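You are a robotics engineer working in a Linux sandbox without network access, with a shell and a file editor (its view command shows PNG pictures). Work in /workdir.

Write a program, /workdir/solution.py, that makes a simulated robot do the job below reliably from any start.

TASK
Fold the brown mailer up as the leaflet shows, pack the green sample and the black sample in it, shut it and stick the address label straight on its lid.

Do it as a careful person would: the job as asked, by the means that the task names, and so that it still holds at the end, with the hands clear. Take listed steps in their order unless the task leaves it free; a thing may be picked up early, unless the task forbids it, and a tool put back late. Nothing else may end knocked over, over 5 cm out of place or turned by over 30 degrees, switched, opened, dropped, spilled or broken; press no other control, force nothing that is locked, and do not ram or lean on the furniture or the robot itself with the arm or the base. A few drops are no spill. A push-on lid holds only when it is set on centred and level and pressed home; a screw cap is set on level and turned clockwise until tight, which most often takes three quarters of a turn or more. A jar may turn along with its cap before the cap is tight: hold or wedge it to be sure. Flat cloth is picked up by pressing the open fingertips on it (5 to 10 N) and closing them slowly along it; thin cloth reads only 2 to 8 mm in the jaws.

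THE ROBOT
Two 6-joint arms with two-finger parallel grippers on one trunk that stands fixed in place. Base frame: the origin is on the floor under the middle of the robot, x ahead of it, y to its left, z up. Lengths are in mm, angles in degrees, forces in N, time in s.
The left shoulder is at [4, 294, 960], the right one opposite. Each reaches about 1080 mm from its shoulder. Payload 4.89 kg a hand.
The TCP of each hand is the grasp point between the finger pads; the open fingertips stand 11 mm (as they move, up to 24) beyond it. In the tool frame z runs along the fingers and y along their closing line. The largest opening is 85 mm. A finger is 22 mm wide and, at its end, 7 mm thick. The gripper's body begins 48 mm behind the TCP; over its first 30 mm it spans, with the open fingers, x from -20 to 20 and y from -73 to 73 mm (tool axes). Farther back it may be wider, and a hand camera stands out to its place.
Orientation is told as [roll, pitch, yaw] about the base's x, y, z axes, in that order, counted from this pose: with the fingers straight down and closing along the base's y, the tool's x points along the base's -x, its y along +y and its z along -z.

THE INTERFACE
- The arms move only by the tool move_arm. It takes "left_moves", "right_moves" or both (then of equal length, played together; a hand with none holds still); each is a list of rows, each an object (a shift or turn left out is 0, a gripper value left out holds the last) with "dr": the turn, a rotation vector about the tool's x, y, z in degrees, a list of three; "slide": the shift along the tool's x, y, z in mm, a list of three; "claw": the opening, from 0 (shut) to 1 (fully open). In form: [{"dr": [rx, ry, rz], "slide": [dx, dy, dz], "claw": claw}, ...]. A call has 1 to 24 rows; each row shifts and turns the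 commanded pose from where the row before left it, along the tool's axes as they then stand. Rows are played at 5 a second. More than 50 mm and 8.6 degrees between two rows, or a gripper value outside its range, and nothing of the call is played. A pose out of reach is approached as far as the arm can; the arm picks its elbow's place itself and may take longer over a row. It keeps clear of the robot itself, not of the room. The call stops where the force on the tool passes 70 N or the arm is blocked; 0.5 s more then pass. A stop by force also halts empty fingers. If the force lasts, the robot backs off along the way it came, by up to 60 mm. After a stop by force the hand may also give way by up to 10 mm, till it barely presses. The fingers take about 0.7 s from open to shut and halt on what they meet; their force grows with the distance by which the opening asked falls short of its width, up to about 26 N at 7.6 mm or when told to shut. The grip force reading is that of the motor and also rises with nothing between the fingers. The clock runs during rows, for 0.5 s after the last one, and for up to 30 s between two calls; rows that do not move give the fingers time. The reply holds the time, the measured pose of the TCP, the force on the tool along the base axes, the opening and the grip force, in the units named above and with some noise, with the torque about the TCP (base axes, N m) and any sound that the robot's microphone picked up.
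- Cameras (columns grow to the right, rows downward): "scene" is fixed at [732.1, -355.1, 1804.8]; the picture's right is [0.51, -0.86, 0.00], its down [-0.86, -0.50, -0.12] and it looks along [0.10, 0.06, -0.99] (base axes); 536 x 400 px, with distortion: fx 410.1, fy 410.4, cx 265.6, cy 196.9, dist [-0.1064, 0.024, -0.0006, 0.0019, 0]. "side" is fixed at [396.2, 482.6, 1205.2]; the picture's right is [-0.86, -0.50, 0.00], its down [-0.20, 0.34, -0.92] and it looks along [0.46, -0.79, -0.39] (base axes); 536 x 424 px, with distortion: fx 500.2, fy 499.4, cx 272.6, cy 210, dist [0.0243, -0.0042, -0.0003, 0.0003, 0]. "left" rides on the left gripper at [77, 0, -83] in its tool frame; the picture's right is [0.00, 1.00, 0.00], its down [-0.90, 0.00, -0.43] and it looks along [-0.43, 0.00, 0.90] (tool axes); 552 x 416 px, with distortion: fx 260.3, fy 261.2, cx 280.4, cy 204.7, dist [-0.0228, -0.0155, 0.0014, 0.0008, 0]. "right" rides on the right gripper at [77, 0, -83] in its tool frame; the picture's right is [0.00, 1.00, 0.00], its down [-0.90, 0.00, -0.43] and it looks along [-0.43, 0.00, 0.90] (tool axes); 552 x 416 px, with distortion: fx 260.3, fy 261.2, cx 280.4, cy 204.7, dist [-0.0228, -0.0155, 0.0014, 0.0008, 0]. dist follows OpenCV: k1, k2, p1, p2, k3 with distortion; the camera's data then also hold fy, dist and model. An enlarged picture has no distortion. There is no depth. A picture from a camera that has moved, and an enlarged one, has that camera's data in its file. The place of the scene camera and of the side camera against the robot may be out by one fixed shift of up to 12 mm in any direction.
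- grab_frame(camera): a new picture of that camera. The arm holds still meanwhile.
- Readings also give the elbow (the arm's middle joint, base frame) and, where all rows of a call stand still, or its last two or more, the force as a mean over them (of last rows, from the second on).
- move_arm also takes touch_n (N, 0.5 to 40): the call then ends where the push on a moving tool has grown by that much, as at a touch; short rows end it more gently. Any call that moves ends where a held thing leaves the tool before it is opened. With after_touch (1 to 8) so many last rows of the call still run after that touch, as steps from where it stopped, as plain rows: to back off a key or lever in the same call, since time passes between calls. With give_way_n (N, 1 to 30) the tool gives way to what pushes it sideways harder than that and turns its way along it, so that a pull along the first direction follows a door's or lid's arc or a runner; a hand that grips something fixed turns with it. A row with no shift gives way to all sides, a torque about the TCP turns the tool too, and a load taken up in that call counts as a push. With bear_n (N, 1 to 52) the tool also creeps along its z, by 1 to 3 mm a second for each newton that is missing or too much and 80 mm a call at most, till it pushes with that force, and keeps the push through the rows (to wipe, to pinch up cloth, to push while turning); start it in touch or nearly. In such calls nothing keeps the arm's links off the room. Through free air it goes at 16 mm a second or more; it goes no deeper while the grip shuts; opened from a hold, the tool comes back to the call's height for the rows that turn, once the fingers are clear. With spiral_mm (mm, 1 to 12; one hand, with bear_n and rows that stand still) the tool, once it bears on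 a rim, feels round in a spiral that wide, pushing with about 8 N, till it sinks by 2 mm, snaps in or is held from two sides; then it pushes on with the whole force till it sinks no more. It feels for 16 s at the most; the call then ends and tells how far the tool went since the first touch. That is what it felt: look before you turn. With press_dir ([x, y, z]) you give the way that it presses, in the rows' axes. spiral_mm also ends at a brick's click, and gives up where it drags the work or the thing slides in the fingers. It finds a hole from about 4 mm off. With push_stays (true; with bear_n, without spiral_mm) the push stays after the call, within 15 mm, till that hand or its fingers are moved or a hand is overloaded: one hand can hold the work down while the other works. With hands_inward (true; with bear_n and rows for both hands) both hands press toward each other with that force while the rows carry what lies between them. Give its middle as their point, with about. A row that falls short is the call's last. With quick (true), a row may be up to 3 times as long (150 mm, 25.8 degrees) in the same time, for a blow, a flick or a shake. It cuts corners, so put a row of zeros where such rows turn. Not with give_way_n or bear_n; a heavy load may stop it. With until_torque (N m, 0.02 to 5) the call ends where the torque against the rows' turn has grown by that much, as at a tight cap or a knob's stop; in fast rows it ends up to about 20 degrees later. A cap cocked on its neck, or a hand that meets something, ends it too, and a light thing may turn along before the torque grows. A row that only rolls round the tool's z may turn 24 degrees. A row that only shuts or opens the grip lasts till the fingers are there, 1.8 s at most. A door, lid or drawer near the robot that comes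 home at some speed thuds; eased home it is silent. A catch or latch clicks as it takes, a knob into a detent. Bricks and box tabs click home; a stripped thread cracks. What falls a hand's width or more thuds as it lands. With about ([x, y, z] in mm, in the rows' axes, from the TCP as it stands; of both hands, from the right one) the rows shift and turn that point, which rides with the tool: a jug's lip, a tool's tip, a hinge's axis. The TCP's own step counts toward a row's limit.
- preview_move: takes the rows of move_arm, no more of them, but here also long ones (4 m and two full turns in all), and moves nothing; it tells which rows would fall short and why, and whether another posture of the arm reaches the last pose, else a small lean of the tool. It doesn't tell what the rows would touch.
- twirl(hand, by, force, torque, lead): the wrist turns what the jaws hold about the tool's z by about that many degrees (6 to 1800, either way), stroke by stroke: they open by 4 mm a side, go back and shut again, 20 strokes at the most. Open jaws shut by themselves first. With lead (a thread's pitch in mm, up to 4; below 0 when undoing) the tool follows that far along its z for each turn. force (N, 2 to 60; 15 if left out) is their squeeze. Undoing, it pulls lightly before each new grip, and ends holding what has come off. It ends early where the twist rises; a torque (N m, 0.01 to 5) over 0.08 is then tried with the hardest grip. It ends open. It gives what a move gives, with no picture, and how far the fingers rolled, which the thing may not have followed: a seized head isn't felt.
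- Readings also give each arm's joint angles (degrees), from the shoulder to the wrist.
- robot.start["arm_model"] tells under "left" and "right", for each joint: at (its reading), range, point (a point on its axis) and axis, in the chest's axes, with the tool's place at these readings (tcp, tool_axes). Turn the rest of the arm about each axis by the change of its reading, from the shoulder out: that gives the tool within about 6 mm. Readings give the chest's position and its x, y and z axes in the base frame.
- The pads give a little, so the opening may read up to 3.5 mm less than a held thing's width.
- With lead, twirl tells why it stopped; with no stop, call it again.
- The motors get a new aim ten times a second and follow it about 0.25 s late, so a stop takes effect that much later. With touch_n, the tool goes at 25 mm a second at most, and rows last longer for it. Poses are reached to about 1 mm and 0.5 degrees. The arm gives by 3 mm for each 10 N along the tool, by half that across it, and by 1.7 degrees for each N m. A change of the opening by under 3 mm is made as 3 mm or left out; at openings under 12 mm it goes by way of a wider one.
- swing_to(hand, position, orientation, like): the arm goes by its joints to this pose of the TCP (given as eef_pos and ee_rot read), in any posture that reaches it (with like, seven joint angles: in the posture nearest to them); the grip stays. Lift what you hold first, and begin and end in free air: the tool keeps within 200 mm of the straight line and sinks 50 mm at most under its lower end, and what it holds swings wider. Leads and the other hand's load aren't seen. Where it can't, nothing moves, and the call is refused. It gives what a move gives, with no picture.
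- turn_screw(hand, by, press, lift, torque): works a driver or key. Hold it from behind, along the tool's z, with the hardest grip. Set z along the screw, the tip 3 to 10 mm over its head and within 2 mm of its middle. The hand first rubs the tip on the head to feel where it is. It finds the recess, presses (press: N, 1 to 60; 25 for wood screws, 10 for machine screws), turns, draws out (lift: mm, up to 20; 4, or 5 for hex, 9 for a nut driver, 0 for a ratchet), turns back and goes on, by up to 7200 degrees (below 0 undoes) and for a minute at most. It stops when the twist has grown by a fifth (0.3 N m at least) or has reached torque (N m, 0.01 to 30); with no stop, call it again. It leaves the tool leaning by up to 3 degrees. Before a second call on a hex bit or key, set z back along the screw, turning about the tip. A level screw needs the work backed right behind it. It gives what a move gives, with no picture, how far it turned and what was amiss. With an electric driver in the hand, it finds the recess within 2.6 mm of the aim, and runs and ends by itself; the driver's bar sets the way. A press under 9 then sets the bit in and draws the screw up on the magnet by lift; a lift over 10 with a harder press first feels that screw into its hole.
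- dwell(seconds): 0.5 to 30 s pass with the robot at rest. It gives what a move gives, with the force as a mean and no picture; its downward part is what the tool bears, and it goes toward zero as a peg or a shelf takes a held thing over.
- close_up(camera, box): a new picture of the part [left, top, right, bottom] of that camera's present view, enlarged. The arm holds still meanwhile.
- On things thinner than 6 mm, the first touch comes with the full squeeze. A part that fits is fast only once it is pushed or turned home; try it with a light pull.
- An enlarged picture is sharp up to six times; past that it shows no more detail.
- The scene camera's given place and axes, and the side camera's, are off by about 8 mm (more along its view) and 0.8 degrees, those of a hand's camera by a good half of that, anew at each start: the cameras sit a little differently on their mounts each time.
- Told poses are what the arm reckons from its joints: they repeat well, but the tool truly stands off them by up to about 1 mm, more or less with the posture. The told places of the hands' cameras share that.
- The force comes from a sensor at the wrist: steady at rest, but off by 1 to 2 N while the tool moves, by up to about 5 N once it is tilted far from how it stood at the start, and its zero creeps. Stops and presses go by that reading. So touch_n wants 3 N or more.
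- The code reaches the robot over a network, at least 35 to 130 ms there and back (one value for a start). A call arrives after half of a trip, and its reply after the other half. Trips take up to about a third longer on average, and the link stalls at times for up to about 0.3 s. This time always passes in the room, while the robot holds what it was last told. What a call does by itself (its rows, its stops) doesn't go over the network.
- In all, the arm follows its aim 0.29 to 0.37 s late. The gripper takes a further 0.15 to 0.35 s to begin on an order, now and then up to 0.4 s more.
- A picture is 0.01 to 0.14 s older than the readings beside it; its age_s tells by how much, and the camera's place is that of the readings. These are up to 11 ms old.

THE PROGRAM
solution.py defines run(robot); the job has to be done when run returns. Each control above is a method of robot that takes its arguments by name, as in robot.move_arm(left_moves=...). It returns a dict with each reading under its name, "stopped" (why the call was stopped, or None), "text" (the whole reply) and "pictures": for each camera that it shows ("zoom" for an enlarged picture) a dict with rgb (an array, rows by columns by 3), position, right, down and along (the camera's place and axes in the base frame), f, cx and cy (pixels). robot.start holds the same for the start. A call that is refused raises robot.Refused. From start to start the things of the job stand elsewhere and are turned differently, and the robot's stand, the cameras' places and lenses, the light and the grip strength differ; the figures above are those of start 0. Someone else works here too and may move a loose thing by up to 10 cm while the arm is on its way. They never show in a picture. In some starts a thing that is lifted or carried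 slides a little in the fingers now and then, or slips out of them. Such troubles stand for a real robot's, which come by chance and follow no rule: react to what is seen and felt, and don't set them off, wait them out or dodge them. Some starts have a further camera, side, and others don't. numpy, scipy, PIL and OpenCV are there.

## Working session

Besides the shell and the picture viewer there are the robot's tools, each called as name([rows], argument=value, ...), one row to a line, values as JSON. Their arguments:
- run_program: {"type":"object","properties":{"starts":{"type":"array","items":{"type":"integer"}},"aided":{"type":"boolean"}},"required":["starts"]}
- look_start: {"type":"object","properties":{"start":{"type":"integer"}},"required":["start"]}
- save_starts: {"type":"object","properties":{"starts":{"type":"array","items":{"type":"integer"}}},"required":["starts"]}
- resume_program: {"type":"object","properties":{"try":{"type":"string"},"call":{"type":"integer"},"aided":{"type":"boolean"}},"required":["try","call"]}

Start 0 reads:
t: 0.0
left_eef_pos: [558.1, 51.0, 1044.0]
left_ee_rot: [0.0, 0.0, 0.0]
left_ft_force: [0.0, 0.0, 0.0]
left_moment: [0.0, 0.0, 0.0]
left_opening: 85.0
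left_grasp_force: 0.0
left_joint angles: [24.0, 16.6, 0.0, 85.3, 102.0, 90.0, 24.0]
left_elbow: [167.8, 364.0, 1367.0]
right_eef_pos: [490.2, -373.3, 985.8]
right_ee_rot: [0.0, 0.0, 0.0]
right_ft_force: [0.0, 0.0, 0.0]
right_moment: [0.0, 0.0, 0.0]
right_opening: 85.0
right_grasp_force: 0.1
right_joint angles: [-11.9, -6.6, 0.0, 119.8, 113.1, 90.0, -11.8]
right_elbow: [14.1, -402.9, 1382.0]
chest position: [-0.1, -0.0, 960.0]
chest axes: [[1.0, 0.0, 0.0], [0.0, 1.0, 0.0], [0.0, 0.0, 1.0]]
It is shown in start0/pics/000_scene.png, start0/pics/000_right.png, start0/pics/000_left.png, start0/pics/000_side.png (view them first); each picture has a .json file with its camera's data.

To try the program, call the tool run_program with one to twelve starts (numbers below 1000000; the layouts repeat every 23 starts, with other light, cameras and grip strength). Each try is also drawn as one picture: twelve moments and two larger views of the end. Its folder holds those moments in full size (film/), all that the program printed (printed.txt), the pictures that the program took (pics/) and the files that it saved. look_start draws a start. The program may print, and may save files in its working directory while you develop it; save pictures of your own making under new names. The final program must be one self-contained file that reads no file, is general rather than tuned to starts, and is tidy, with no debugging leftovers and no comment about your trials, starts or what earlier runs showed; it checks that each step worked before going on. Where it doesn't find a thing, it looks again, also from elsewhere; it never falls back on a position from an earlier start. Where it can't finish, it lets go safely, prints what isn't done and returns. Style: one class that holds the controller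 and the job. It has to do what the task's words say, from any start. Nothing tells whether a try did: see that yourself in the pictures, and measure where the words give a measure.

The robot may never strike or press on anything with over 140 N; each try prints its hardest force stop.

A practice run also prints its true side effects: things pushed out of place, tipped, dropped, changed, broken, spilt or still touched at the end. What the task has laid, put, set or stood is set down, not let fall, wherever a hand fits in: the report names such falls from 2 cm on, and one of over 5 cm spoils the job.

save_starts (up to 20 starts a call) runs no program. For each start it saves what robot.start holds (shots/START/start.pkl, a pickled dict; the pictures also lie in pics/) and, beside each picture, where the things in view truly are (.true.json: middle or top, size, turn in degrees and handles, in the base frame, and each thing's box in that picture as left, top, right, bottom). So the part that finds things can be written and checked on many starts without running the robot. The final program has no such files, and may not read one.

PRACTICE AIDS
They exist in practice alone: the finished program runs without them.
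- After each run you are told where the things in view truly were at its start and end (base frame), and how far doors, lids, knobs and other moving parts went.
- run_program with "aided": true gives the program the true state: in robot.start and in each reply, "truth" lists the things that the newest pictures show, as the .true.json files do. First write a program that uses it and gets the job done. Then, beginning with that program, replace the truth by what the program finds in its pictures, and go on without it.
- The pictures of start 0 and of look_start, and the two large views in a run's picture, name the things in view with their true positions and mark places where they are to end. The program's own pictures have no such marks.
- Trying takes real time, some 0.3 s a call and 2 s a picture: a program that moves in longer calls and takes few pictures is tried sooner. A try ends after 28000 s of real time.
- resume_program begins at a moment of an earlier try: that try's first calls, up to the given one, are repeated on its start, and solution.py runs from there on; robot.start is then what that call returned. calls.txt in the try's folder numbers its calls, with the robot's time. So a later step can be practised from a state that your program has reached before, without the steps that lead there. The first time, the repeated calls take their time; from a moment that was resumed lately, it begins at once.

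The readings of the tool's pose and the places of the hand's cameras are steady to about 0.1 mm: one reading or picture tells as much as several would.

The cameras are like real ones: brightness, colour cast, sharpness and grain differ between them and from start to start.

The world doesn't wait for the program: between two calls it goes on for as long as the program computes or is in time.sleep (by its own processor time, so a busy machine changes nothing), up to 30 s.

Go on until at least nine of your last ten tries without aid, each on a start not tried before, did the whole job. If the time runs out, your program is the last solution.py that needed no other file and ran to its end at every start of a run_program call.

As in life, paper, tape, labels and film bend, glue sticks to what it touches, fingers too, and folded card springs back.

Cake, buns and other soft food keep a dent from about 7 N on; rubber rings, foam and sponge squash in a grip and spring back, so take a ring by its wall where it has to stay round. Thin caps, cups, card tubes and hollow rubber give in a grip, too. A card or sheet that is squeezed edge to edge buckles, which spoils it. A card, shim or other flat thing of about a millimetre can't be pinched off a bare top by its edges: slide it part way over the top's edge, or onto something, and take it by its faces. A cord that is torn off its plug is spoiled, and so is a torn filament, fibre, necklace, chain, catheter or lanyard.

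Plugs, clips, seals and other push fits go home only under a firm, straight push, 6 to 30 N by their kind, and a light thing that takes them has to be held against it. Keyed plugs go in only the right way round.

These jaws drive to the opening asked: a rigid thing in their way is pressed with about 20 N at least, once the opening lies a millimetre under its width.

```bash
cd /workdir; ls -laR . | head -50; cat start0/pics/*.json; nproc; free -g; python3 -V; pip list 2>/dev/null
```

```text
.:
total 16
drwxr-xr-x  4 agent agent 4096 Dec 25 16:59 .
drwxr-xr-x 22 root  root  4096 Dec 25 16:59 ..
drwxr-xr-x  2 agent agent 4096 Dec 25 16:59 pics
drwxr-xr-x  3 agent agent 4096 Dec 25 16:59 start0

./pics:
total 8
drwxr-xr-x 2 agent agent 4096 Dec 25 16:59 .
drwxr-xr-x 4 agent agent 4096 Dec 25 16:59 ..

./start0:
total 12
drwxr-xr-x 3 agent agent 4096 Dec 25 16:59 .
drwxr-xr-x 4 agent agent 4096 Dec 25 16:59 ..
drwxr-xr-x 2 agent agent 4096 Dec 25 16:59 pics

./start0/pics:
total 1292
drwxr-xr-x 2 agent agent   4096 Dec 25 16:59 .
drwxr-xr-x 3 agent agent   4096 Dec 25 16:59 ..
-rw-r--r-- 1 agent agent    270 Jan  1  1970 000_left.json
-rw-r--r-- 1 agent agent 287534 Jan  1  1970 000_left.png
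-rw-r--r-- 1 agent agent    273 Jan  1  1970 000_right.json
-rw-r--r-- 1 agent agent 306199 Jan  1  1970 000_right.png
-rw-r--r-- 1 agent agent    274 Jan  1  1970 000_scene.json
-rw-r--r-- 1 agent agent 371356 Jan  1  1970 000_scene.png
-rw-r--r-- 1 agent agent    275 Jan  1  1970 000_side.json
-rw-r--r-- 1 agent agent 327574 Jan  1  1970 000_side.png
{"position": [481.0, 51.1, 1127.5], "right": [0.0003, 1.0, 0.001], "down": [0.9028, -0.0007, 0.4301], "along": [0.4301, 0.0008, -0.9028], "f": 260.3, "cx": 280.4, "cy": 204.7, "fy": 261.2, "dist": [-0.0228, -0.0155, 0.0014, 0.0008, 0], "model": "radial", "age_s": 0.025}{"position": [413.5, -373.2, 1068.2], "right": [0.0001, 1.0, 0.0015], "down": [0.9032, -0.0008, 0.4294], "along": [0.4294, 0.0014, -0.9032], "f": 260.3, "cx": 280.4, "cy": 204.7, "fy": 261.2, "dist": [-0.0228, -0.0155, 0.0014, 0.0008, 0], "model": "radial", "age_s": 0.035}{"position": [732.1, -355.1, 1804.8], "right": [0.5079, -0.8614, 0.0], "down": [-0.8551, -0.5042, -0.1207], "along": [0.104, 0.0613, -0.9927], "f": 410.1, "cx": 265.6, "cy": 196.9, "fy": 410.4, "dist": [-0.1064, 0.024, -0.0006, 0.0019, 0], "model": "radial", "age_s": 0.098}{"position": [396.2, 482.6, 1205.2], "right": [-0.8636, -0.5042, 0.0], "down": [-0.1989, 0.3406, -0.9189], "along": [0.4633, -0.7936, -0.3944], "f": 500.2, "cx": 272.6, "cy": 210.0, "fy": 499.4, "dist": [0.0243, -0.0042, -0.0003, 0.0003, 0], "model": "radial", "age_s": 0.07}2
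               total        used        free      shared  buff/cache   available
Mem:               3           0           3           0           0           3
Swap:              0           0           0
Python 3.13.15
```

View /workdir/start0/pics/000_scene.png

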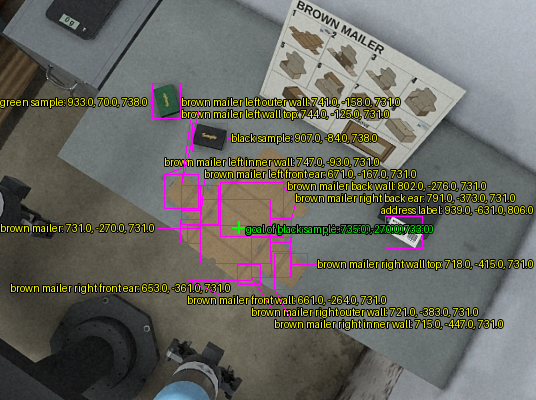

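View /workdir/start0/pics/000_side.png

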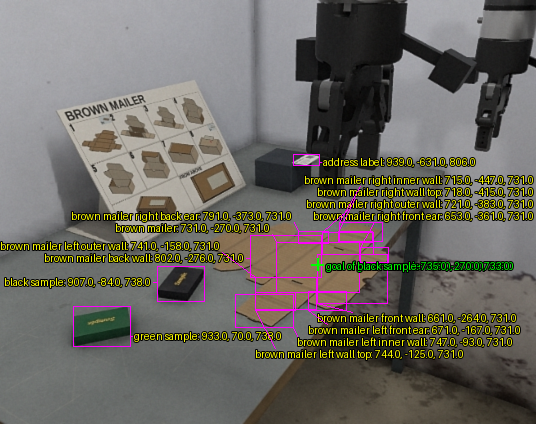

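View /workdir/start0/pics/000_left.png

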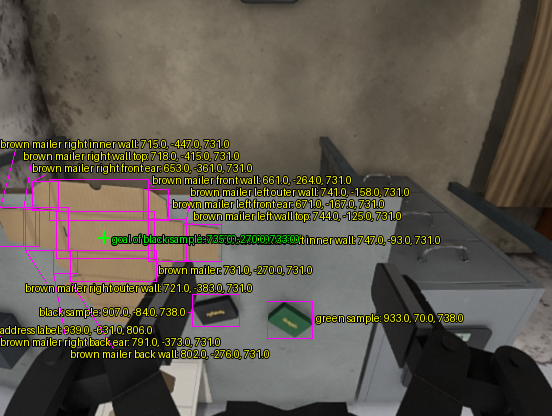

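View /workdir/start0/pics/000_right.png

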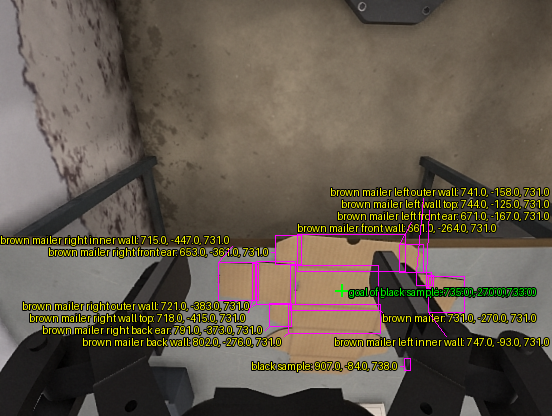

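save_starts(starts=[0,1,2,3,4,5,6,7,8,9,10,11])

```text
shots/0: start.pkl, pics/000_scene.true.json, pics/000_right.true.json, pics/000_left.true.json, pics/000_side.true.json
shots/1: start.pkl, pics/000_scene.true.json, pics/000_right.true.json, pics/000_left.true.json, pics/000_side.true.json
shots/2: start.pkl, pics/000_scene.true.json, pics/000_right.true.json, pics/000_left.true.json, pics/000_side.true.json
shots/3: start.pkl, pics/000_scene.true.json, pics/000_right.true.json, pics/000_left.true.json, pics/000_side.true.json
shots/4: start.pkl, pics/000_scene.true.json, pics/000_right.true.json, pics/000_left.true.json, pics/000_side.true.json
shots/5: start.pkl, pics/000_scene.true.json, pics/000_right.true.json, pics/000_left.true.json, pics/000_side.true.json
shots/6: start.pkl, pics/000_scene.true.json, pics/000_right.true.json, pics/000_left.true.json, pics/000_side.true.json
shots/7: start.pkl, pics/000_scene.true.json, pics/000_right.true.json, pics/000_left.true.json, pics/000_side.true.json
shots/8: start.pkl, pics/000_scene.true.json, pics/000_right.true.json, pics/000_left.true.json, pics/000_side.true.json
shots/9: start.pkl, pics/000_scene.true.json, pics/000_right.true.json, pics/000_left.true.json, pics/000_side.true.json
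shots/10: start.pkl, pics/000_scene.true.json, pics/000_right.true.json, pics/000_left.true.json, pics/000_side.true.json
shots/11: start.pkl, pics/000_scene.true.json, pics/000_right.true.json, pics/000_left.true.json, pics/000_side.true.json
```

save_starts(starts=[12,13,14,15,16,17,18,19,20,21,22])

```text
shots/12: start.pkl, pics/000_scene.true.json, pics/000_right.true.json, pics/000_left.true.json, pics/000_side.true.json
shots/13: start.pkl, pics/000_scene.true.json, pics/000_right.true.json, pics/000_left.true.json, pics/000_side.true.json
shots/14: start.pkl, pics/000_scene.true.json, pics/000_right.true.json, pics/000_left.true.json, pics/000_side.true.json
shots/15: start.pkl, pics/000_scene.true.json, pics/000_right.true.json, pics/000_left.true.json, pics/000_side.true.json
shots/16: start.pkl, pics/000_scene.true.json, pics/000_right.true.json, pics/000_left.true.json, pics/000_side.true.json
shots/17: start.pkl, pics/000_scene.true.json, pics/000_right.true.json, pics/000_left.true.json, pics/000_side.true.json
shots/18: start.pkl, pics/000_scene.true.json, pics/000_right.true.json, pics/000_left.true.json, pics/000_side.true.json
shots/19: start.pkl, pics/000_scene.true.json, pics/000_right.true.json, pics/000_left.true.json, pics/000_side.true.json
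shots/20: start.pkl, pics/000_scene.true.json, pics/000_right.true.json, pics/000_left.true.json, pics/000_side.true.json
shots/21: start.pkl, pics/000_scene.true.json, pics/000_right.true.json, pics/000_left.true.json, pics/000_side.true.json
shots/22: start.pkl, pics/000_scene.true.json, pics/000_right.true.json, pics/000_left.true.json, pics/000_side.true.json
```

```bash
cd /workdir; ls shots/0 shots/0/pics; cat shots/0/pics/000_scene.true.json; echo; python3 -c "
import pickle
d=pickle.load(open('shots/0/start.pkl','rb'))
for k,v in d.items():
    if k!='pictures': print(k,':',v)
for k,v in d['pictures'].items(): print(k,{a:(b if a!='rgb' else b.shape) for a,b in v.items()})
"; python3 -c "import cv2,scipy,numpy;print(cv2.__version__,scipy.__version__,numpy.__version__)"; python3 -c "import matplotlib"; python3 -c "import mujoco"
```

```text
shots/0:
pics
start.pkl

shots/0/pics:
000_left.json
000_left.png
000_left.true.json
000_right.json
000_right.png
000_right.true.json
000_scene.json
000_scene.png
000_scene.true.json
000_side.json
000_side.png
000_side.true.json
{"time_s": 0.0, "things": [{"name": "brown mailer", "centre": [731.0, -270.0, 731.0], "size": [166.0, 83.0, 3.0], "yaw": -95.0, "tilt": 0, "foot_top_z": [730.0, 733.0], "box": [200, 199, 270, 263]}, {"name": "green sample", "centre": [933.0, 70.0, 738.0], "size": [80.0, 54.0, 17.0], "yaw": 49.0, "tilt": 0, "foot_top_z": [730.0, 747.0], "box": [152, 83, 180, 118]}, {"name": "brown mailer inside", "top": [735.0, -270.0, 733.0], "size": [122.0, 56.0], "yaw": -95.0}, {"name": "black sample", "centre": [907.0, -84.0, 738.0], "size": [80.0, 54.0, 17.0], "yaw": -73.0, "tilt": 0, "foot_top_z": [730.0, 747.0], "box": [192, 123, 227, 151]}, {"name": "address label", "centre": [939.0, -631.0, 806.0], "size": [85.0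, 40.0, 0.0], "yaw": -89.0, "tilt": 0, "foot_top_z": [805.0, 806.0], "box": [385, 216, 422, 248]}, {"name": "brown mailer right front ear", "centre": [653.0, -361.0, 731.0], "handles": [[656.0, -373.0, 731.0]], "moves": "turns", "axis": [-1.0, 0.09, 0.0], "pivot": [652.0, -343.0, 731.0], "now": -0.0, "shut_open": [90.0, 0.0], "box": [237, 264, 260, 284]}, {"name": "brown mailer front wall", "centre": [661.0, -264.0, 731.0], "moves": "turns", "axis": [0.09, 1.0, 0.0], "pivot": [690.0, -266.0, 731.0], "now": -0.0, "shut_open": [90.0, 0.0], "box": [187, 225, 251, 280]}, {"name": "brown mailer right outer wall", "centre": [721.0, -383.0, 731.0], "moves": "turns", "axis": [-1.0, 0.09, 0.0], "pivot": [724.0, -353.0, 731.0], "now": -0.0, "shut_open": [90.0, 0.0], "box": [251, 237, 290, 277]}, {"name": "brown mailer right wall top", "centre": [718.0, -415.0, 731.0], "moves": "turns", "axis": [-1.0, 0.09, 0.0], "pivot": [718.0, -412.0, 731.0], "now": -0.0, "shut_open": [90.0, 0.0], "box": [271, 251, 291, 277]}, {"name": "brown mailer right inner wall", "centre": [715.0, -447.0, 731.0], "handles": [[713.0, -469.0, 731.0]], "moves": "turns", "axis": [-1.0, 0.09, 0.0], "pivot": [718.0, -419.0, 731.0], "now": -0.0, "shut_open": [90.0, 0.0], "box": [274, 253, 307, 289]}, {"name": "brown mailer left front ear", "centre": [671.0, -167.0, 731.0], "handles": [[675.0, -155.0, 731.0]], "moves": "turns", "axis": [1.0, -0.09, 0.0], "pivot": [666.0, -184.0, 731.0], "now": -0.0, "shut_open": [90.0, 0.0], "box": [180, 219, 200, 243]}, {"name": "brown mailer left inner wall", "centre": [747.0, -93.0, 731.0], "handles": [[748.0, -72.0, 731.0]], "moves": "turns", "axis": [1.0, -0.09, 0.0], "pivot": [744.0, -122.0, 731.0], "now": -0.0, "shut_open": [90.0, 0.0], "box": [164, 174, 198, 208]}, {"name":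 "brown mailer right back ear", "centre": [791.0, -373.0, 731.0], "handles": [[787.0, -385.0, 731.0]], "moves": "turns", "axis": [-1.0, 0.09, 0.0], "pivot": [795.0, -356.0, 731.0], "now": 0.0, "shut_open": [90.0, 0.0], "box": [270, 218, 291, 242]}, {"name": "brown mailer left wall top", "centre": [744.0, -125.0, 731.0], "moves": "turns", "axis": [1.0, -0.09, 0.0], "pivot": [743.0, -128.0, 731.0], "now": -0.0, "shut_open": [90.0, 0.0], "box": [181, 185, 200, 210]}, {"name": "brown mailer back wall", "centre": [802.0, -276.0, 731.0], "moves": "turns", "axis": [-0.09, -1.0, 0.0], "pivot": [772.0, -274.0, 731.0], "now": -0.0, "shut_open": [90.0, 0.0], "box": [220, 182, 283, 236]}, {"name": "brown mailer left outer wall", "centre": [741.0, -158.0, 731.0], "moves": "turns", "axis": [1.0, -0.09, 0.0], "pivot": [738.0, -187.0, 731.0], "now": -0.0, "shut_open": [90.0, 0.0], "box": [181, 185, 218, 224]}]}
stopped : None
text : t: 0.0
left_eef_pos: [558.1, 51.0, 1044.0]
left_ee_rot: [0.0, 0.0, 0.0]
left_ft_force: [0.0, 0.0, 0.0]
left_moment: [0.0, 0.0, 0.0]
left_opening: 85.0
left_grasp_force: 0.0
left_joint angles: [24.0, 16.6, 0.0, 85.3, 102.0, 90.0, 24.0]
left_elbow: [167.8, 364.0, 1367.0]
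right_eef_pos: [490.2, -373.3, 985.8]
right_ee_rot: [0.0, 0.0, 0.0]
right_ft_force: [0.0, 0.0, 0.0]
right_moment: [0.0, 0.0, 0.0]
right_opening: 85.0
right_grasp_force: 0.1
right_joint angles: [-11.9, -6.6, 0.0, 119.8, 113.1, 90.0, -11.8]
right_elbow: [14.1, -402.9, 1382.0]
chest position: [-0.1, -0.0, 960.0]
chest axes: [[1.0, 0.0, 0.0], [0.0, 1.0, 0.0], [0.0, 0.0, 1.0]]
t : 0.0
left_eef_pos : [558.1, 51.0, 1044.0]
left_ee_rot : [0.0, 0.0, 0.0]
left_ft_force : [0.0, 0.0, 0.0]
left_moment : [0.0, 0.0, 0.0]
left_opening : 85.0
left_grasp_force : 0.0
left_joint angles : [24.0, 16.6, 0.0, 85.3, 102.0, 90.0, 24.0]
left_elbow : [167.8, 364.0, 1367.0]
right_eef_pos : [490.2, -373.3, 985.8]
right_ee_rot : [0.0, 0.0, 0.0]
right_ft_force : [0.0, 0.0, 0.0]
right_moment : [0.0, 0.0, 0.0]
right_opening : 85.0
right_grasp_force : 0.1
right_joint angles : [-11.9, -6.6, 0.0, 119.8, 113.1, 90.0, -11.8]
right_elbow : [14.1, -402.9, 1382.0]
chest position : [-0.1, -0.0, 960.0]
chest axes : [[1.0, 0.0, 0.0], [0.0, 1.0, 0.0], [0.0, 0.0, 1.0]]
arm_model : {'left': {'at': [24.04, 16.64, 0.0, 85.33, 101.99, 89.99, 24.03], 'range': [[-170.0, 170.0], [-95.0, 112.0], [0.0, 0.0], [2.0, 164.0], [-66.0, 273.0], [-170.0, 170.0], [-175.0, 175.0]], 'point': [[60.0, 420.0, 0.0], [3.8, 294.0, 0.0], [3.8, 294.0, 0.0], [168.3, 364.0, 407.2], [518.5, 207.8, 325.9], [466.7, 91.8, 325.9], [558.1, 51.0, 226.0]], 'axis': [[0.0, 0.0, -1.0], [0.4074, 0.9132, 0.0], [0.0, 0.0, 0.0], [0.4074, 0.9132, 0.0], [-0.4074, -0.9132, 0.0], [0.9132, -0.4074, 0.0004], [-0.0003, 0.0004, 1.0]], 'slides': [False, False, False, False, False, False, False], 'tcp': [558.1, 51.0, 83.9], 'tool_axes': [[-1.0, 0.0002, -0.0003], [0.0002, 1.0, -0.0004], [0.0003, -0.0004, -1.0]]}, 'right': {'at': [-11.86, -6.62, 0.0, 119.78, 113.14, 89.99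, -11.85], 'range': [[-170.0, 170.0], [-95.0, 112.0], [0.0, 0.0], [2.0, 164.0], [-66.0, 273.0], [-170.0, 170.0], [-175.0, 175.0]], 'point': [[60.0, -420.0, 0.0], [88.4, -284.9, 0.0], [88.4, -284.9, 0.0], [13.5, -403.1, 422.2], [366.2, -477.1, 268.0], [392.3, -352.8, 268.0], [490.1, -373.4, 167.9]], 'axis': [[0.0, 0.0, 1.0], [0.2055, 0.9787, 0.0], [0.0, 0.0, 0.0], [0.2055, 0.9787, 0.0], [-0.2055, -0.9787, 0.0], [-0.9787, 0.2055, 0.0005], [-0.0005, 0.0002, -1.0]], 'slides': [False, False, False, False, False, False, False], 'tcp': [490.1, -373.3, 25.9], 'tool_axes': [[-1.0, 0.0001, 0.0005], [0.0001, 1.0, 0.0002], [-0.0005, 0.0002, -1.0]]}}
scene {'position': array([ 732.1, -355.1, 1804.8]), 'right': array([ 0.5079, -0.8614,  0.    ]), 'down': array([-0.8551, -0.5042, -0.1207]), 'along': array([ 0.104 ,  0.0613, -0.9927]), 'f': 410.1, 'cx': 265.6, 'cy': 196.9, 'fy': 410.4, 'dist': array([-0.1064,  0.024 , -0.0006,  0.0019,  0.    ]), 'model': 'radial', 'age_s': 0.098, 'rgb': (400, 536, 3)}
right {'position': array([ 413.5, -373.2, 1068.2]), 'right': array([1.0e-04, 1.0e+00, 1.5e-03]), 'down': array([ 9.032e-01, -8.000e-04,  4.294e-01]), 'along': array([ 0.4294,  0.0014, -0.9032]), 'f': 260.3, 'cx': 280.4, 'cy': 204.7, 'fy': 261.2, 'dist': array([-0.0228, -0.0155,  0.0014,  0.0008,  0.    ]), 'model': 'radial', 'age_s': 0.035, 'rgb': (416, 552, 3)}
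left {'position': array([ 481. ,   51.1, 1127.5]), 'right': array([3.e-04, 1.e+00, 1.e-03]), 'down': array([ 9.028e-01, -7.000e-04,  4.301e-01]), 'along': array([ 4.301e-01,  8.000e-04, -9.028e-01]), 'f': 260.3, 'cx': 280.4, 'cy': 204.7, 'fy': 261.2, 'dist': array([-0.0228, -0.0155,  0.0014,  0.0008,  0.    ]), 'model': 'radial', 'age_s': 0.025, 'rgb': (416, 552, 3)}
side {'position': array([ 396.2,  482.6, 1205.2]), 'right': array([-0.8636, -0.5042,  0.    ]), 'down': array([-0.1989,  0.3406, -0.9189]), 'along': array([ 0.4633, -0.7936, -0.3944]), 'f': 500.2, 'cx': 272.6, 'cy': 210.0, 'fy': 499.4, 'dist': array([ 0.0243, -0.0042, -0.0003,  0.0003,  0.    ]), 'model': 'radial', 'age_s': 0.07, 'rgb': (424, 536, 3)}
4.12.0 1.16.1 2.3.5Traceback (most recent call last):
  File "<string>", line 1, in <module>
    import matplotlib
ModuleNotFoundError: No module named 'matplotlib'
```

```bash
cd /workdir; mkdir -p tmp; cat > tmp/mont.py <<'E'
import cv2,numpy as np,sys
def mont(files,out,cols=3,scale=1.0,labels=None):
    ims=[]
    for i,f in enumerate(files):
        im=cv2.imread(f) if isinstance(f,str) else f
        if scale!=1: im=cv2.resize(im,None,fx=scale,fy=scale,interpolation=cv2.INTER_CUBIC if scale>1 else cv2.INTER_AREA)
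        im=im.copy()
        lab=labels[i] if labels else (f.split('/')[-1] if isinstance(f,str) else '')
        cv2.putText(im,lab,(4,16),cv2.FONT_HERSHEY_SIMPLEX,0.5,(0,255,255),1)
        ims.append(im)
    h=max(i.shape[0] for i in ims);w=max(i.shape[1] for i in ims)
    rows=(len(ims)+cols-1)//cols
    M=np.zeros((rows*h,cols*w,3),np.uint8)
    for k,im in enumerate(ims):
        r,c=divmod(k,cols);M[r*h:r*h+im.shape[0],c*w:c*w+im.shape[1]]=im
    cv2.imwrite(out,M)
if __name__=='__main__':
    mont(sys.argv[4:],sys.argv[1],int(sys.argv[2]),float(sys.argv[3]))
E
python3 -c "
import sys;sys.path.insert(0,'tmp')
from mont import mont
mont([f'shots/{i}/pics/000_scene.png' for i in range(12)],'tmp/a.png',3,1,[str(i) for i in range(12)])
mont([f'shots/{i}/pics/000_scene.png' for i in range(12,23)],'tmp/b.png',3,1,[str(i) for i in range(12,23)])
"
python3 - <<'E'
import json,pickle
for s in range(23):
    T={}
    for c in ['scene','side','left','right']:
        try:
            for t in json.load(open(f'/workdir/shots/{s}/pics/000_{c}.true.json'))['things']: T[t['name']]=t
        except Exception as e: pass
    d=pickle.load(open(f'/workdir/shots/{s}/start.pkl','rb'))
    print(s,list(d['pictures']),d['chest position'],d['left_eef_pos'],d['right_eef_pos'])
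    for n,t in T.items():
        if 'size' in t and 'inside' not in n: print('    ',n,t.get('centre',t.get('top')),t['size'],t['yaw'],t.get('tilt'))
E
```

```text
0 ['scene', 'right', 'left', 'side'] [-0.1, -0.0, 960.0] [558.1, 51.0, 1044.0] [490.2, -373.3, 985.8]
     brown mailer [731.0, -270.0, 731.0] [166.0, 83.0, 3.0] -95.0 0
     green sample [933.0, 70.0, 738.0] [80.0, 54.0, 17.0] 49.0 0
     black sample [907.0, -84.0, 738.0] [80.0, 54.0, 17.0] -73.0 0
     address label [939.0, -631.0, 806.0] [85.0, 40.0, 0.0] -89.0 0
1 ['scene', 'right', 'left', 'side'] [-0.0, 0.1, 960.2] [625.4, 59.6, 1009.3] [476.7, -468.3, 1065.5]
     brown mailer [774.0, -383.0, 731.0] [166.0, 83.0, 3.0] 65.0 0
     green sample [696.0, 44.0, 738.0] [80.0, 54.0, 17.0] -57.0 0
     black sample [935.0, -135.0, 738.0] [80.0, 54.0, 17.0] -139.0 0
     address label [852.0, -631.0, 806.0] [85.0, 40.0, 0.0] -58.0 0
2 ['scene', 'right', 'left', 'side'] [-0.1, -0.1, 960.2] [623.5, 46.3, 983.4] [463.3, -430.4, 976.5]
     brown mailer [756.0, -356.0, 731.0] [166.0, 83.0, 3.0] 138.0 0
     green sample [716.0, -15.0, 738.0] [80.0, 54.0, 17.0] 151.0 0
     black sample [745.0, -147.0, 738.0] [80.0, 54.0, 17.0] 175.0 0
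     address label [672.0, -696.0, 806.0] [85.0, 40.0, 0.0] -67.0 0
3 ['scene', 'right', 'left', 'side'] [-0.0, -0.1, 959.8] [559.2, -31.8, 974.4] [426.2, -518.8, 1041.1]
     brown mailer [736.0, -434.0, 731.0] [166.0, 83.0, 3.0] -88.0 0
     green sample [653.0, -154.0, 738.0] [80.0, 54.0, 17.0] 96.0 0
     black sample [792.0, -169.0, 738.0] [80.0, 54.0, 17.0] 9.0 0
     address label [792.0, -656.0, 806.0] [85.0, 40.0, 0.0] -122.0 0
4 ['scene', 'right', 'left', 'side'] [-0.1, -0.1, 959.8] [560.2, 15.7, 1027.1] [608.1, -488.7, 984.1]
     brown mailer [830.0, -401.0, 731.0] [166.0, 83.0, 3.0] 80.0 0
     green sample [839.0, 83.0, 738.0] [80.0, 54.0, 17.0] 87.0 0
     black sample [783.0, -138.0, 738.0] [80.0, 54.0, 17.0] -15.0 0
     address label [849.0, -677.0, 806.0] [85.0, 40.0, 0.0] -78.0 0
5 ['scene', 'right', 'left', 'side'] [-0.0, 0.0, 960.0] [618.9, 14.8, 975.4] [572.1, -503.8, 1026.6]
     brown mailer [706.0, -347.0, 731.0] [166.0, 83.0, 3.0] -92.0 0
     green sample [873.0, -79.0, 738.0] [80.0, 54.0, 17.0] 87.0 0
     black sample [730.0, -11.0, 738.0] [80.0, 54.0, 17.0] -19.0 0
     address label [797.0, -633.0, 806.0] [85.0, 40.0, 0.0] -121.0 0
6 ['scene', 'right', 'left', 'side'] [-0.0, -0.2, 960.1] [559.8, -24.2, 1019.3] [589.3, -484.0, 1060.0]
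     brown mailer [763.0, -319.0, 731.0] [166.0, 83.0, 3.0] 1.0 0
     green sample [685.0, -26.0, 738.0] [80.0, 54.0, 17.0] 8.0 0
     black sample [801.0, 6.0, 738.0] [80.0, 54.0, 17.0] -56.0 0
     address label [827.0, -690.0, 806.0] [85.0, 40.0, 0.0] -67.0 0
7 ['scene', 'right', 'left', 'side'] [0.0, 0.1, 960.0] [599.6, 135.5, 1017.6] [485.4, -362.2, 1068.8]
     brown mailer [767.0, -244.0, 731.0] [166.0, 83.0, 3.0] 94.0 0
     green sample [772.0, 64.0, 738.0] [80.0, 54.0, 17.0] -127.0 0
     black sample [960.0, 65.0, 738.0] [80.0, 54.0, 17.0] 86.0 0
     address label [754.0, -678.0, 806.0] [85.0, 40.0, 0.0] -103.0 0
8 ['scene', 'right', 'left', 'side'] [0.1, -0.2, 960.0] [641.0, -8.0, 1001.2] [495.6, -566.6, 1018.1]
     brown mailer [717.0, -356.0, 731.0] [166.0, 83.0, 3.0] -85.0 0
     green sample [701.0, -55.0, 738.0] [80.0, 54.0, 17.0] 19.0 0
     black sample [822.0, -68.0, 738.0] [80.0, 54.0, 17.0] 64.0 0
     address label [788.0, -587.0, 806.0] [85.0, 40.0, 0.0] -75.0 0
9 ['scene', 'right', 'left', 'side'] [-0.0, 0.0, 960.0] [557.2, 58.9, 1063.8] [556.3, -584.9, 987.9]
     brown mailer [760.0, -276.0, 731.0] [166.0, 83.0, 3.0] -106.0 0
     green sample [929.0, -112.0, 738.0] [80.0, 54.0, 17.0] 70.0 0
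     black sample [705.0, 8.0, 738.0] [80.0, 54.0, 17.0] 11.0 0
     address label [812.0, -618.0, 806.0] [85.0, 40.0, 0.0] -74.0 0
     label feeder [873.0, -601.0, 767.0] [120.0, 118.0, 75.0] -74.0 0
10 ['scene', 'right', 'left', 'side'] [-0.0, 0.2, 960.0] [469.5, -70.5, 1065.6] [418.1, -474.3, 1003.8]
     brown mailer [718.0, -495.0, 731.0] [166.0, 83.0, 3.0] -103.0 0
     green sample [739.0, -46.0, 738.0] [80.0, 54.0, 17.0] -80.0 0
     black sample [752.0, -189.0, 738.0] [80.0, 54.0, 17.0] 66.0 0
     address label [855.0, -661.0, 806.0] [85.0, 40.0, 0.0] -113.0 0
11 ['scene', 'right', 'left', 'side'] [-0.0, 0.1, 960.2] [560.6, -9.7, 1013.7] [553.0, -450.7, 1054.1]
     brown mailer [754.0, -308.0, 731.0] [166.0, 83.0, 3.0] -82.0 0
     green sample [649.0, -127.0, 738.0] [80.0, 54.0, 17.0] 98.0 0
     black sample [887.0, -84.0, 738.0] [80.0, 54.0, 17.0] -21.0 0
     address label [742.0, -653.0, 806.0] [85.0, 40.0, 0.0] -73.0 0
     label feeder [803.0, -635.0, 767.0] [120.0, 118.0, 75.0] -73.0 0
12 ['scene', 'right', 'left', 'side'] [-0.1, 0.1, 960.0] [554.4, 81.4, 991.9] [466.4, -430.1, 1068.8]
     brown mailer [759.0, -317.0, 731.0] [166.0, 83.0, 3.0] -124.0 0
     green sample [871.0, -80.0, 738.0] [80.0, 54.0, 17.0] -157.0 0
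     black sample [719.0, -83.0, 738.0] [80.0, 54.0, 17.0] -22.0 0
     address label [854.0, -602.0, 806.0] [85.0, 40.0, 0.0] -127.0 0
13 ['scene', 'right', 'left', 'side'] [0.1, -0.0, 960.0] [557.8, 54.1, 1068.7] [434.4, -524.7, 1026.8]
     brown mailer [807.0, -414.0, 732.0] [166.0, 83.0, 3.0] -128.0 0
     green sample [829.0, 34.0, 738.0] [80.0, 54.0, 17.0] 30.0 0
     black sample [827.0, -195.0, 738.0] [80.0, 54.0, 17.0] -42.0 0
     address label [869.0, -633.0, 806.0] [85.0, 40.0, 0.0] -115.0 0
14 ['scene', 'right', 'left', 'side'] [0.2, -0.1, 960.2] [557.8, 53.2, 1040.0] [627.9, -507.6, 1045.6]
     brown mailer [769.0, -366.0, 731.0] [166.0, 83.0, 3.0] -118.0 0
     green sample [835.0, 38.0, 738.0] [80.0, 54.0, 17.0] 161.0 0
     black sample [781.0, -118.0, 738.0] [80.0, 54.0, 17.0] -36.0 0
     address label [848.0, -677.0, 806.0] [85.0, 40.0, 0.0] -72.0 0
     label feeder [908.0, -658.0, 767.0] [120.0, 118.0, 75.0] -72.0 0
15 ['scene', 'right', 'left', 'side'] [-0.1, 0.0, 959.9] [467.8, -77.6, 1055.3] [422.3, -442.4, 1015.3]
     brown mailer [723.0, -459.0, 731.0] [166.0, 83.0, 3.0] -101.0 0
     green sample [676.0, -246.0, 738.0] [80.0, 54.0, 17.0] 6.0 0
     black sample [705.0, -75.0, 738.0] [80.0, 54.0, 17.0] -22.0 0
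     address label [760.0, -758.0, 806.0] [85.0, 40.0, 0.0] -73.0 0
16 ['scene', 'right', 'left', 'side'] [0.1, -0.1, 960.0] [553.8, -87.6, 966.1] [489.1, -542.2, 1067.7]
     brown mailer [683.0, -422.0, 731.0] [166.0, 83.0, 3.0] -100.0 0
     green sample [686.0, -98.0, 738.0] [80.0, 54.0, 17.0] -13.0 0
     black sample [819.0, -140.0, 738.0] [80.0, 54.0, 17.0] 154.0 0
     address label [773.0, -638.0, 806.0] [85.0, 40.0, 0.0] -88.0 0
17 ['scene', 'right', 'left', 'side'] [0.0, -0.2, 960.0] [559.8, 28.8, 1022.6] [522.8, -561.1, 1037.1]
     brown mailer [738.0, -375.0, 731.0] [166.0, 83.0, 3.0] -111.0 0
     green sample [809.0, -106.0, 738.0] [80.0, 54.0, 17.0] -87.0 0
     black sample [692.0, -13.0, 738.0] [80.0, 54.0, 17.0] 30.0 0
     address label [836.0, -619.0, 806.0] [85.0, 40.0, 0.0] -122.0 0
18 ['scene', 'right', 'left', 'side'] [-0.1, 0.0, 960.1] [558.5, -45.0, 1065.5] [571.9, -495.4, 1008.0]
     brown mailer [692.0, -381.0, 731.0] [166.0, 83.0, 3.0] -98.0 0
     green sample [773.0, -3.0, 738.0] [80.0, 54.0, 17.0] 119.0 0
     black sample [900.0, -126.0, 738.0] [80.0, 54.0, 17.0] -124.0 0
     address label [728.0, -676.0, 806.0] [85.0, 40.0, 0.0] -61.0 0
     label feeder [784.0, -646.0, 767.0] [120.0, 118.0, 75.0] -61.0 0
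19 ['scene', 'right', 'left', 'side'] [0.1, -0.1, 960.0] [547.7, 118.2, 1055.4] [447.9, -414.5, 1009.2]
     brown mailer [732.0, -298.0, 731.0] [166.0, 83.0, 3.0] 67.0 0
     green sample [799.0, 75.0, 738.0] [80.0, 54.0, 17.0] 1.0 0
     black sample [932.0, 37.0, 738.0] [80.0, 54.0, 17.0] 160.0 0
     address label [809.0, -570.0, 806.0] [85.0, 40.0, 0.0] -59.0 0
20 ['scene', 'right', 'left', 'side'] [-0.1, 0.0, 960.2] [643.7, 61.7, 997.1] [577.7, -526.2, 1007.2]
     brown mailer [719.0, -304.0, 731.0] [166.0, 83.0, 3.0] -103.0 0
     green sample [843.0, 79.0, 738.0] [80.0, 54.0, 17.0] -107.0 0
     black sample [900.0, -104.0, 738.0] [80.0, 54.0, 17.0] -148.0 0
     address label [788.0, -671.0, 806.0] [85.0, 40.0, 0.0] -68.0 0
     label feeder [847.0, -647.0, 767.0] [120.0, 118.0, 75.0] -68.0 0
21 ['scene', 'right', 'left', 'side'] [0.0, -0.1, 960.1] [602.2, 65.6, 1043.6] [548.3, -478.9, 976.7]
     brown mailer [757.0, -318.0, 731.0] [166.0, 83.0, 3.0] -72.0 0
     green sample [891.0, -32.0, 738.0] [80.0, 54.0, 17.0] 10.0 0
     black sample [960.0, -127.0, 738.0] [80.0, 54.0, 17.0] 152.0 0
     address label [886.0, -549.0, 806.0] [85.0, 40.0, 0.0] -112.0 0
22 ['scene', 'right', 'left', 'side'] [-0.1, 0.0, 960.0] [598.5, -16.1, 987.1] [548.8, -544.7, 1037.0]
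     brown mailer [757.0, -310.0, 731.0] [166.0, 83.0, 3.0] -113.0 0
     green sample [784.0, 19.0, 738.0] [80.0, 54.0, 17.0] 168.0 0
     black sample [886.0, -68.0, 738.0] [80.0, 54.0, 17.0] -62.0 0
     address label [666.0, -687.0, 806.0] [85.0, 40.0, 0.0] -110.0 0
     label feeder [725.0, -709.0, 767.0] [120.0, 118.0, 75.0] -110.0 0
```

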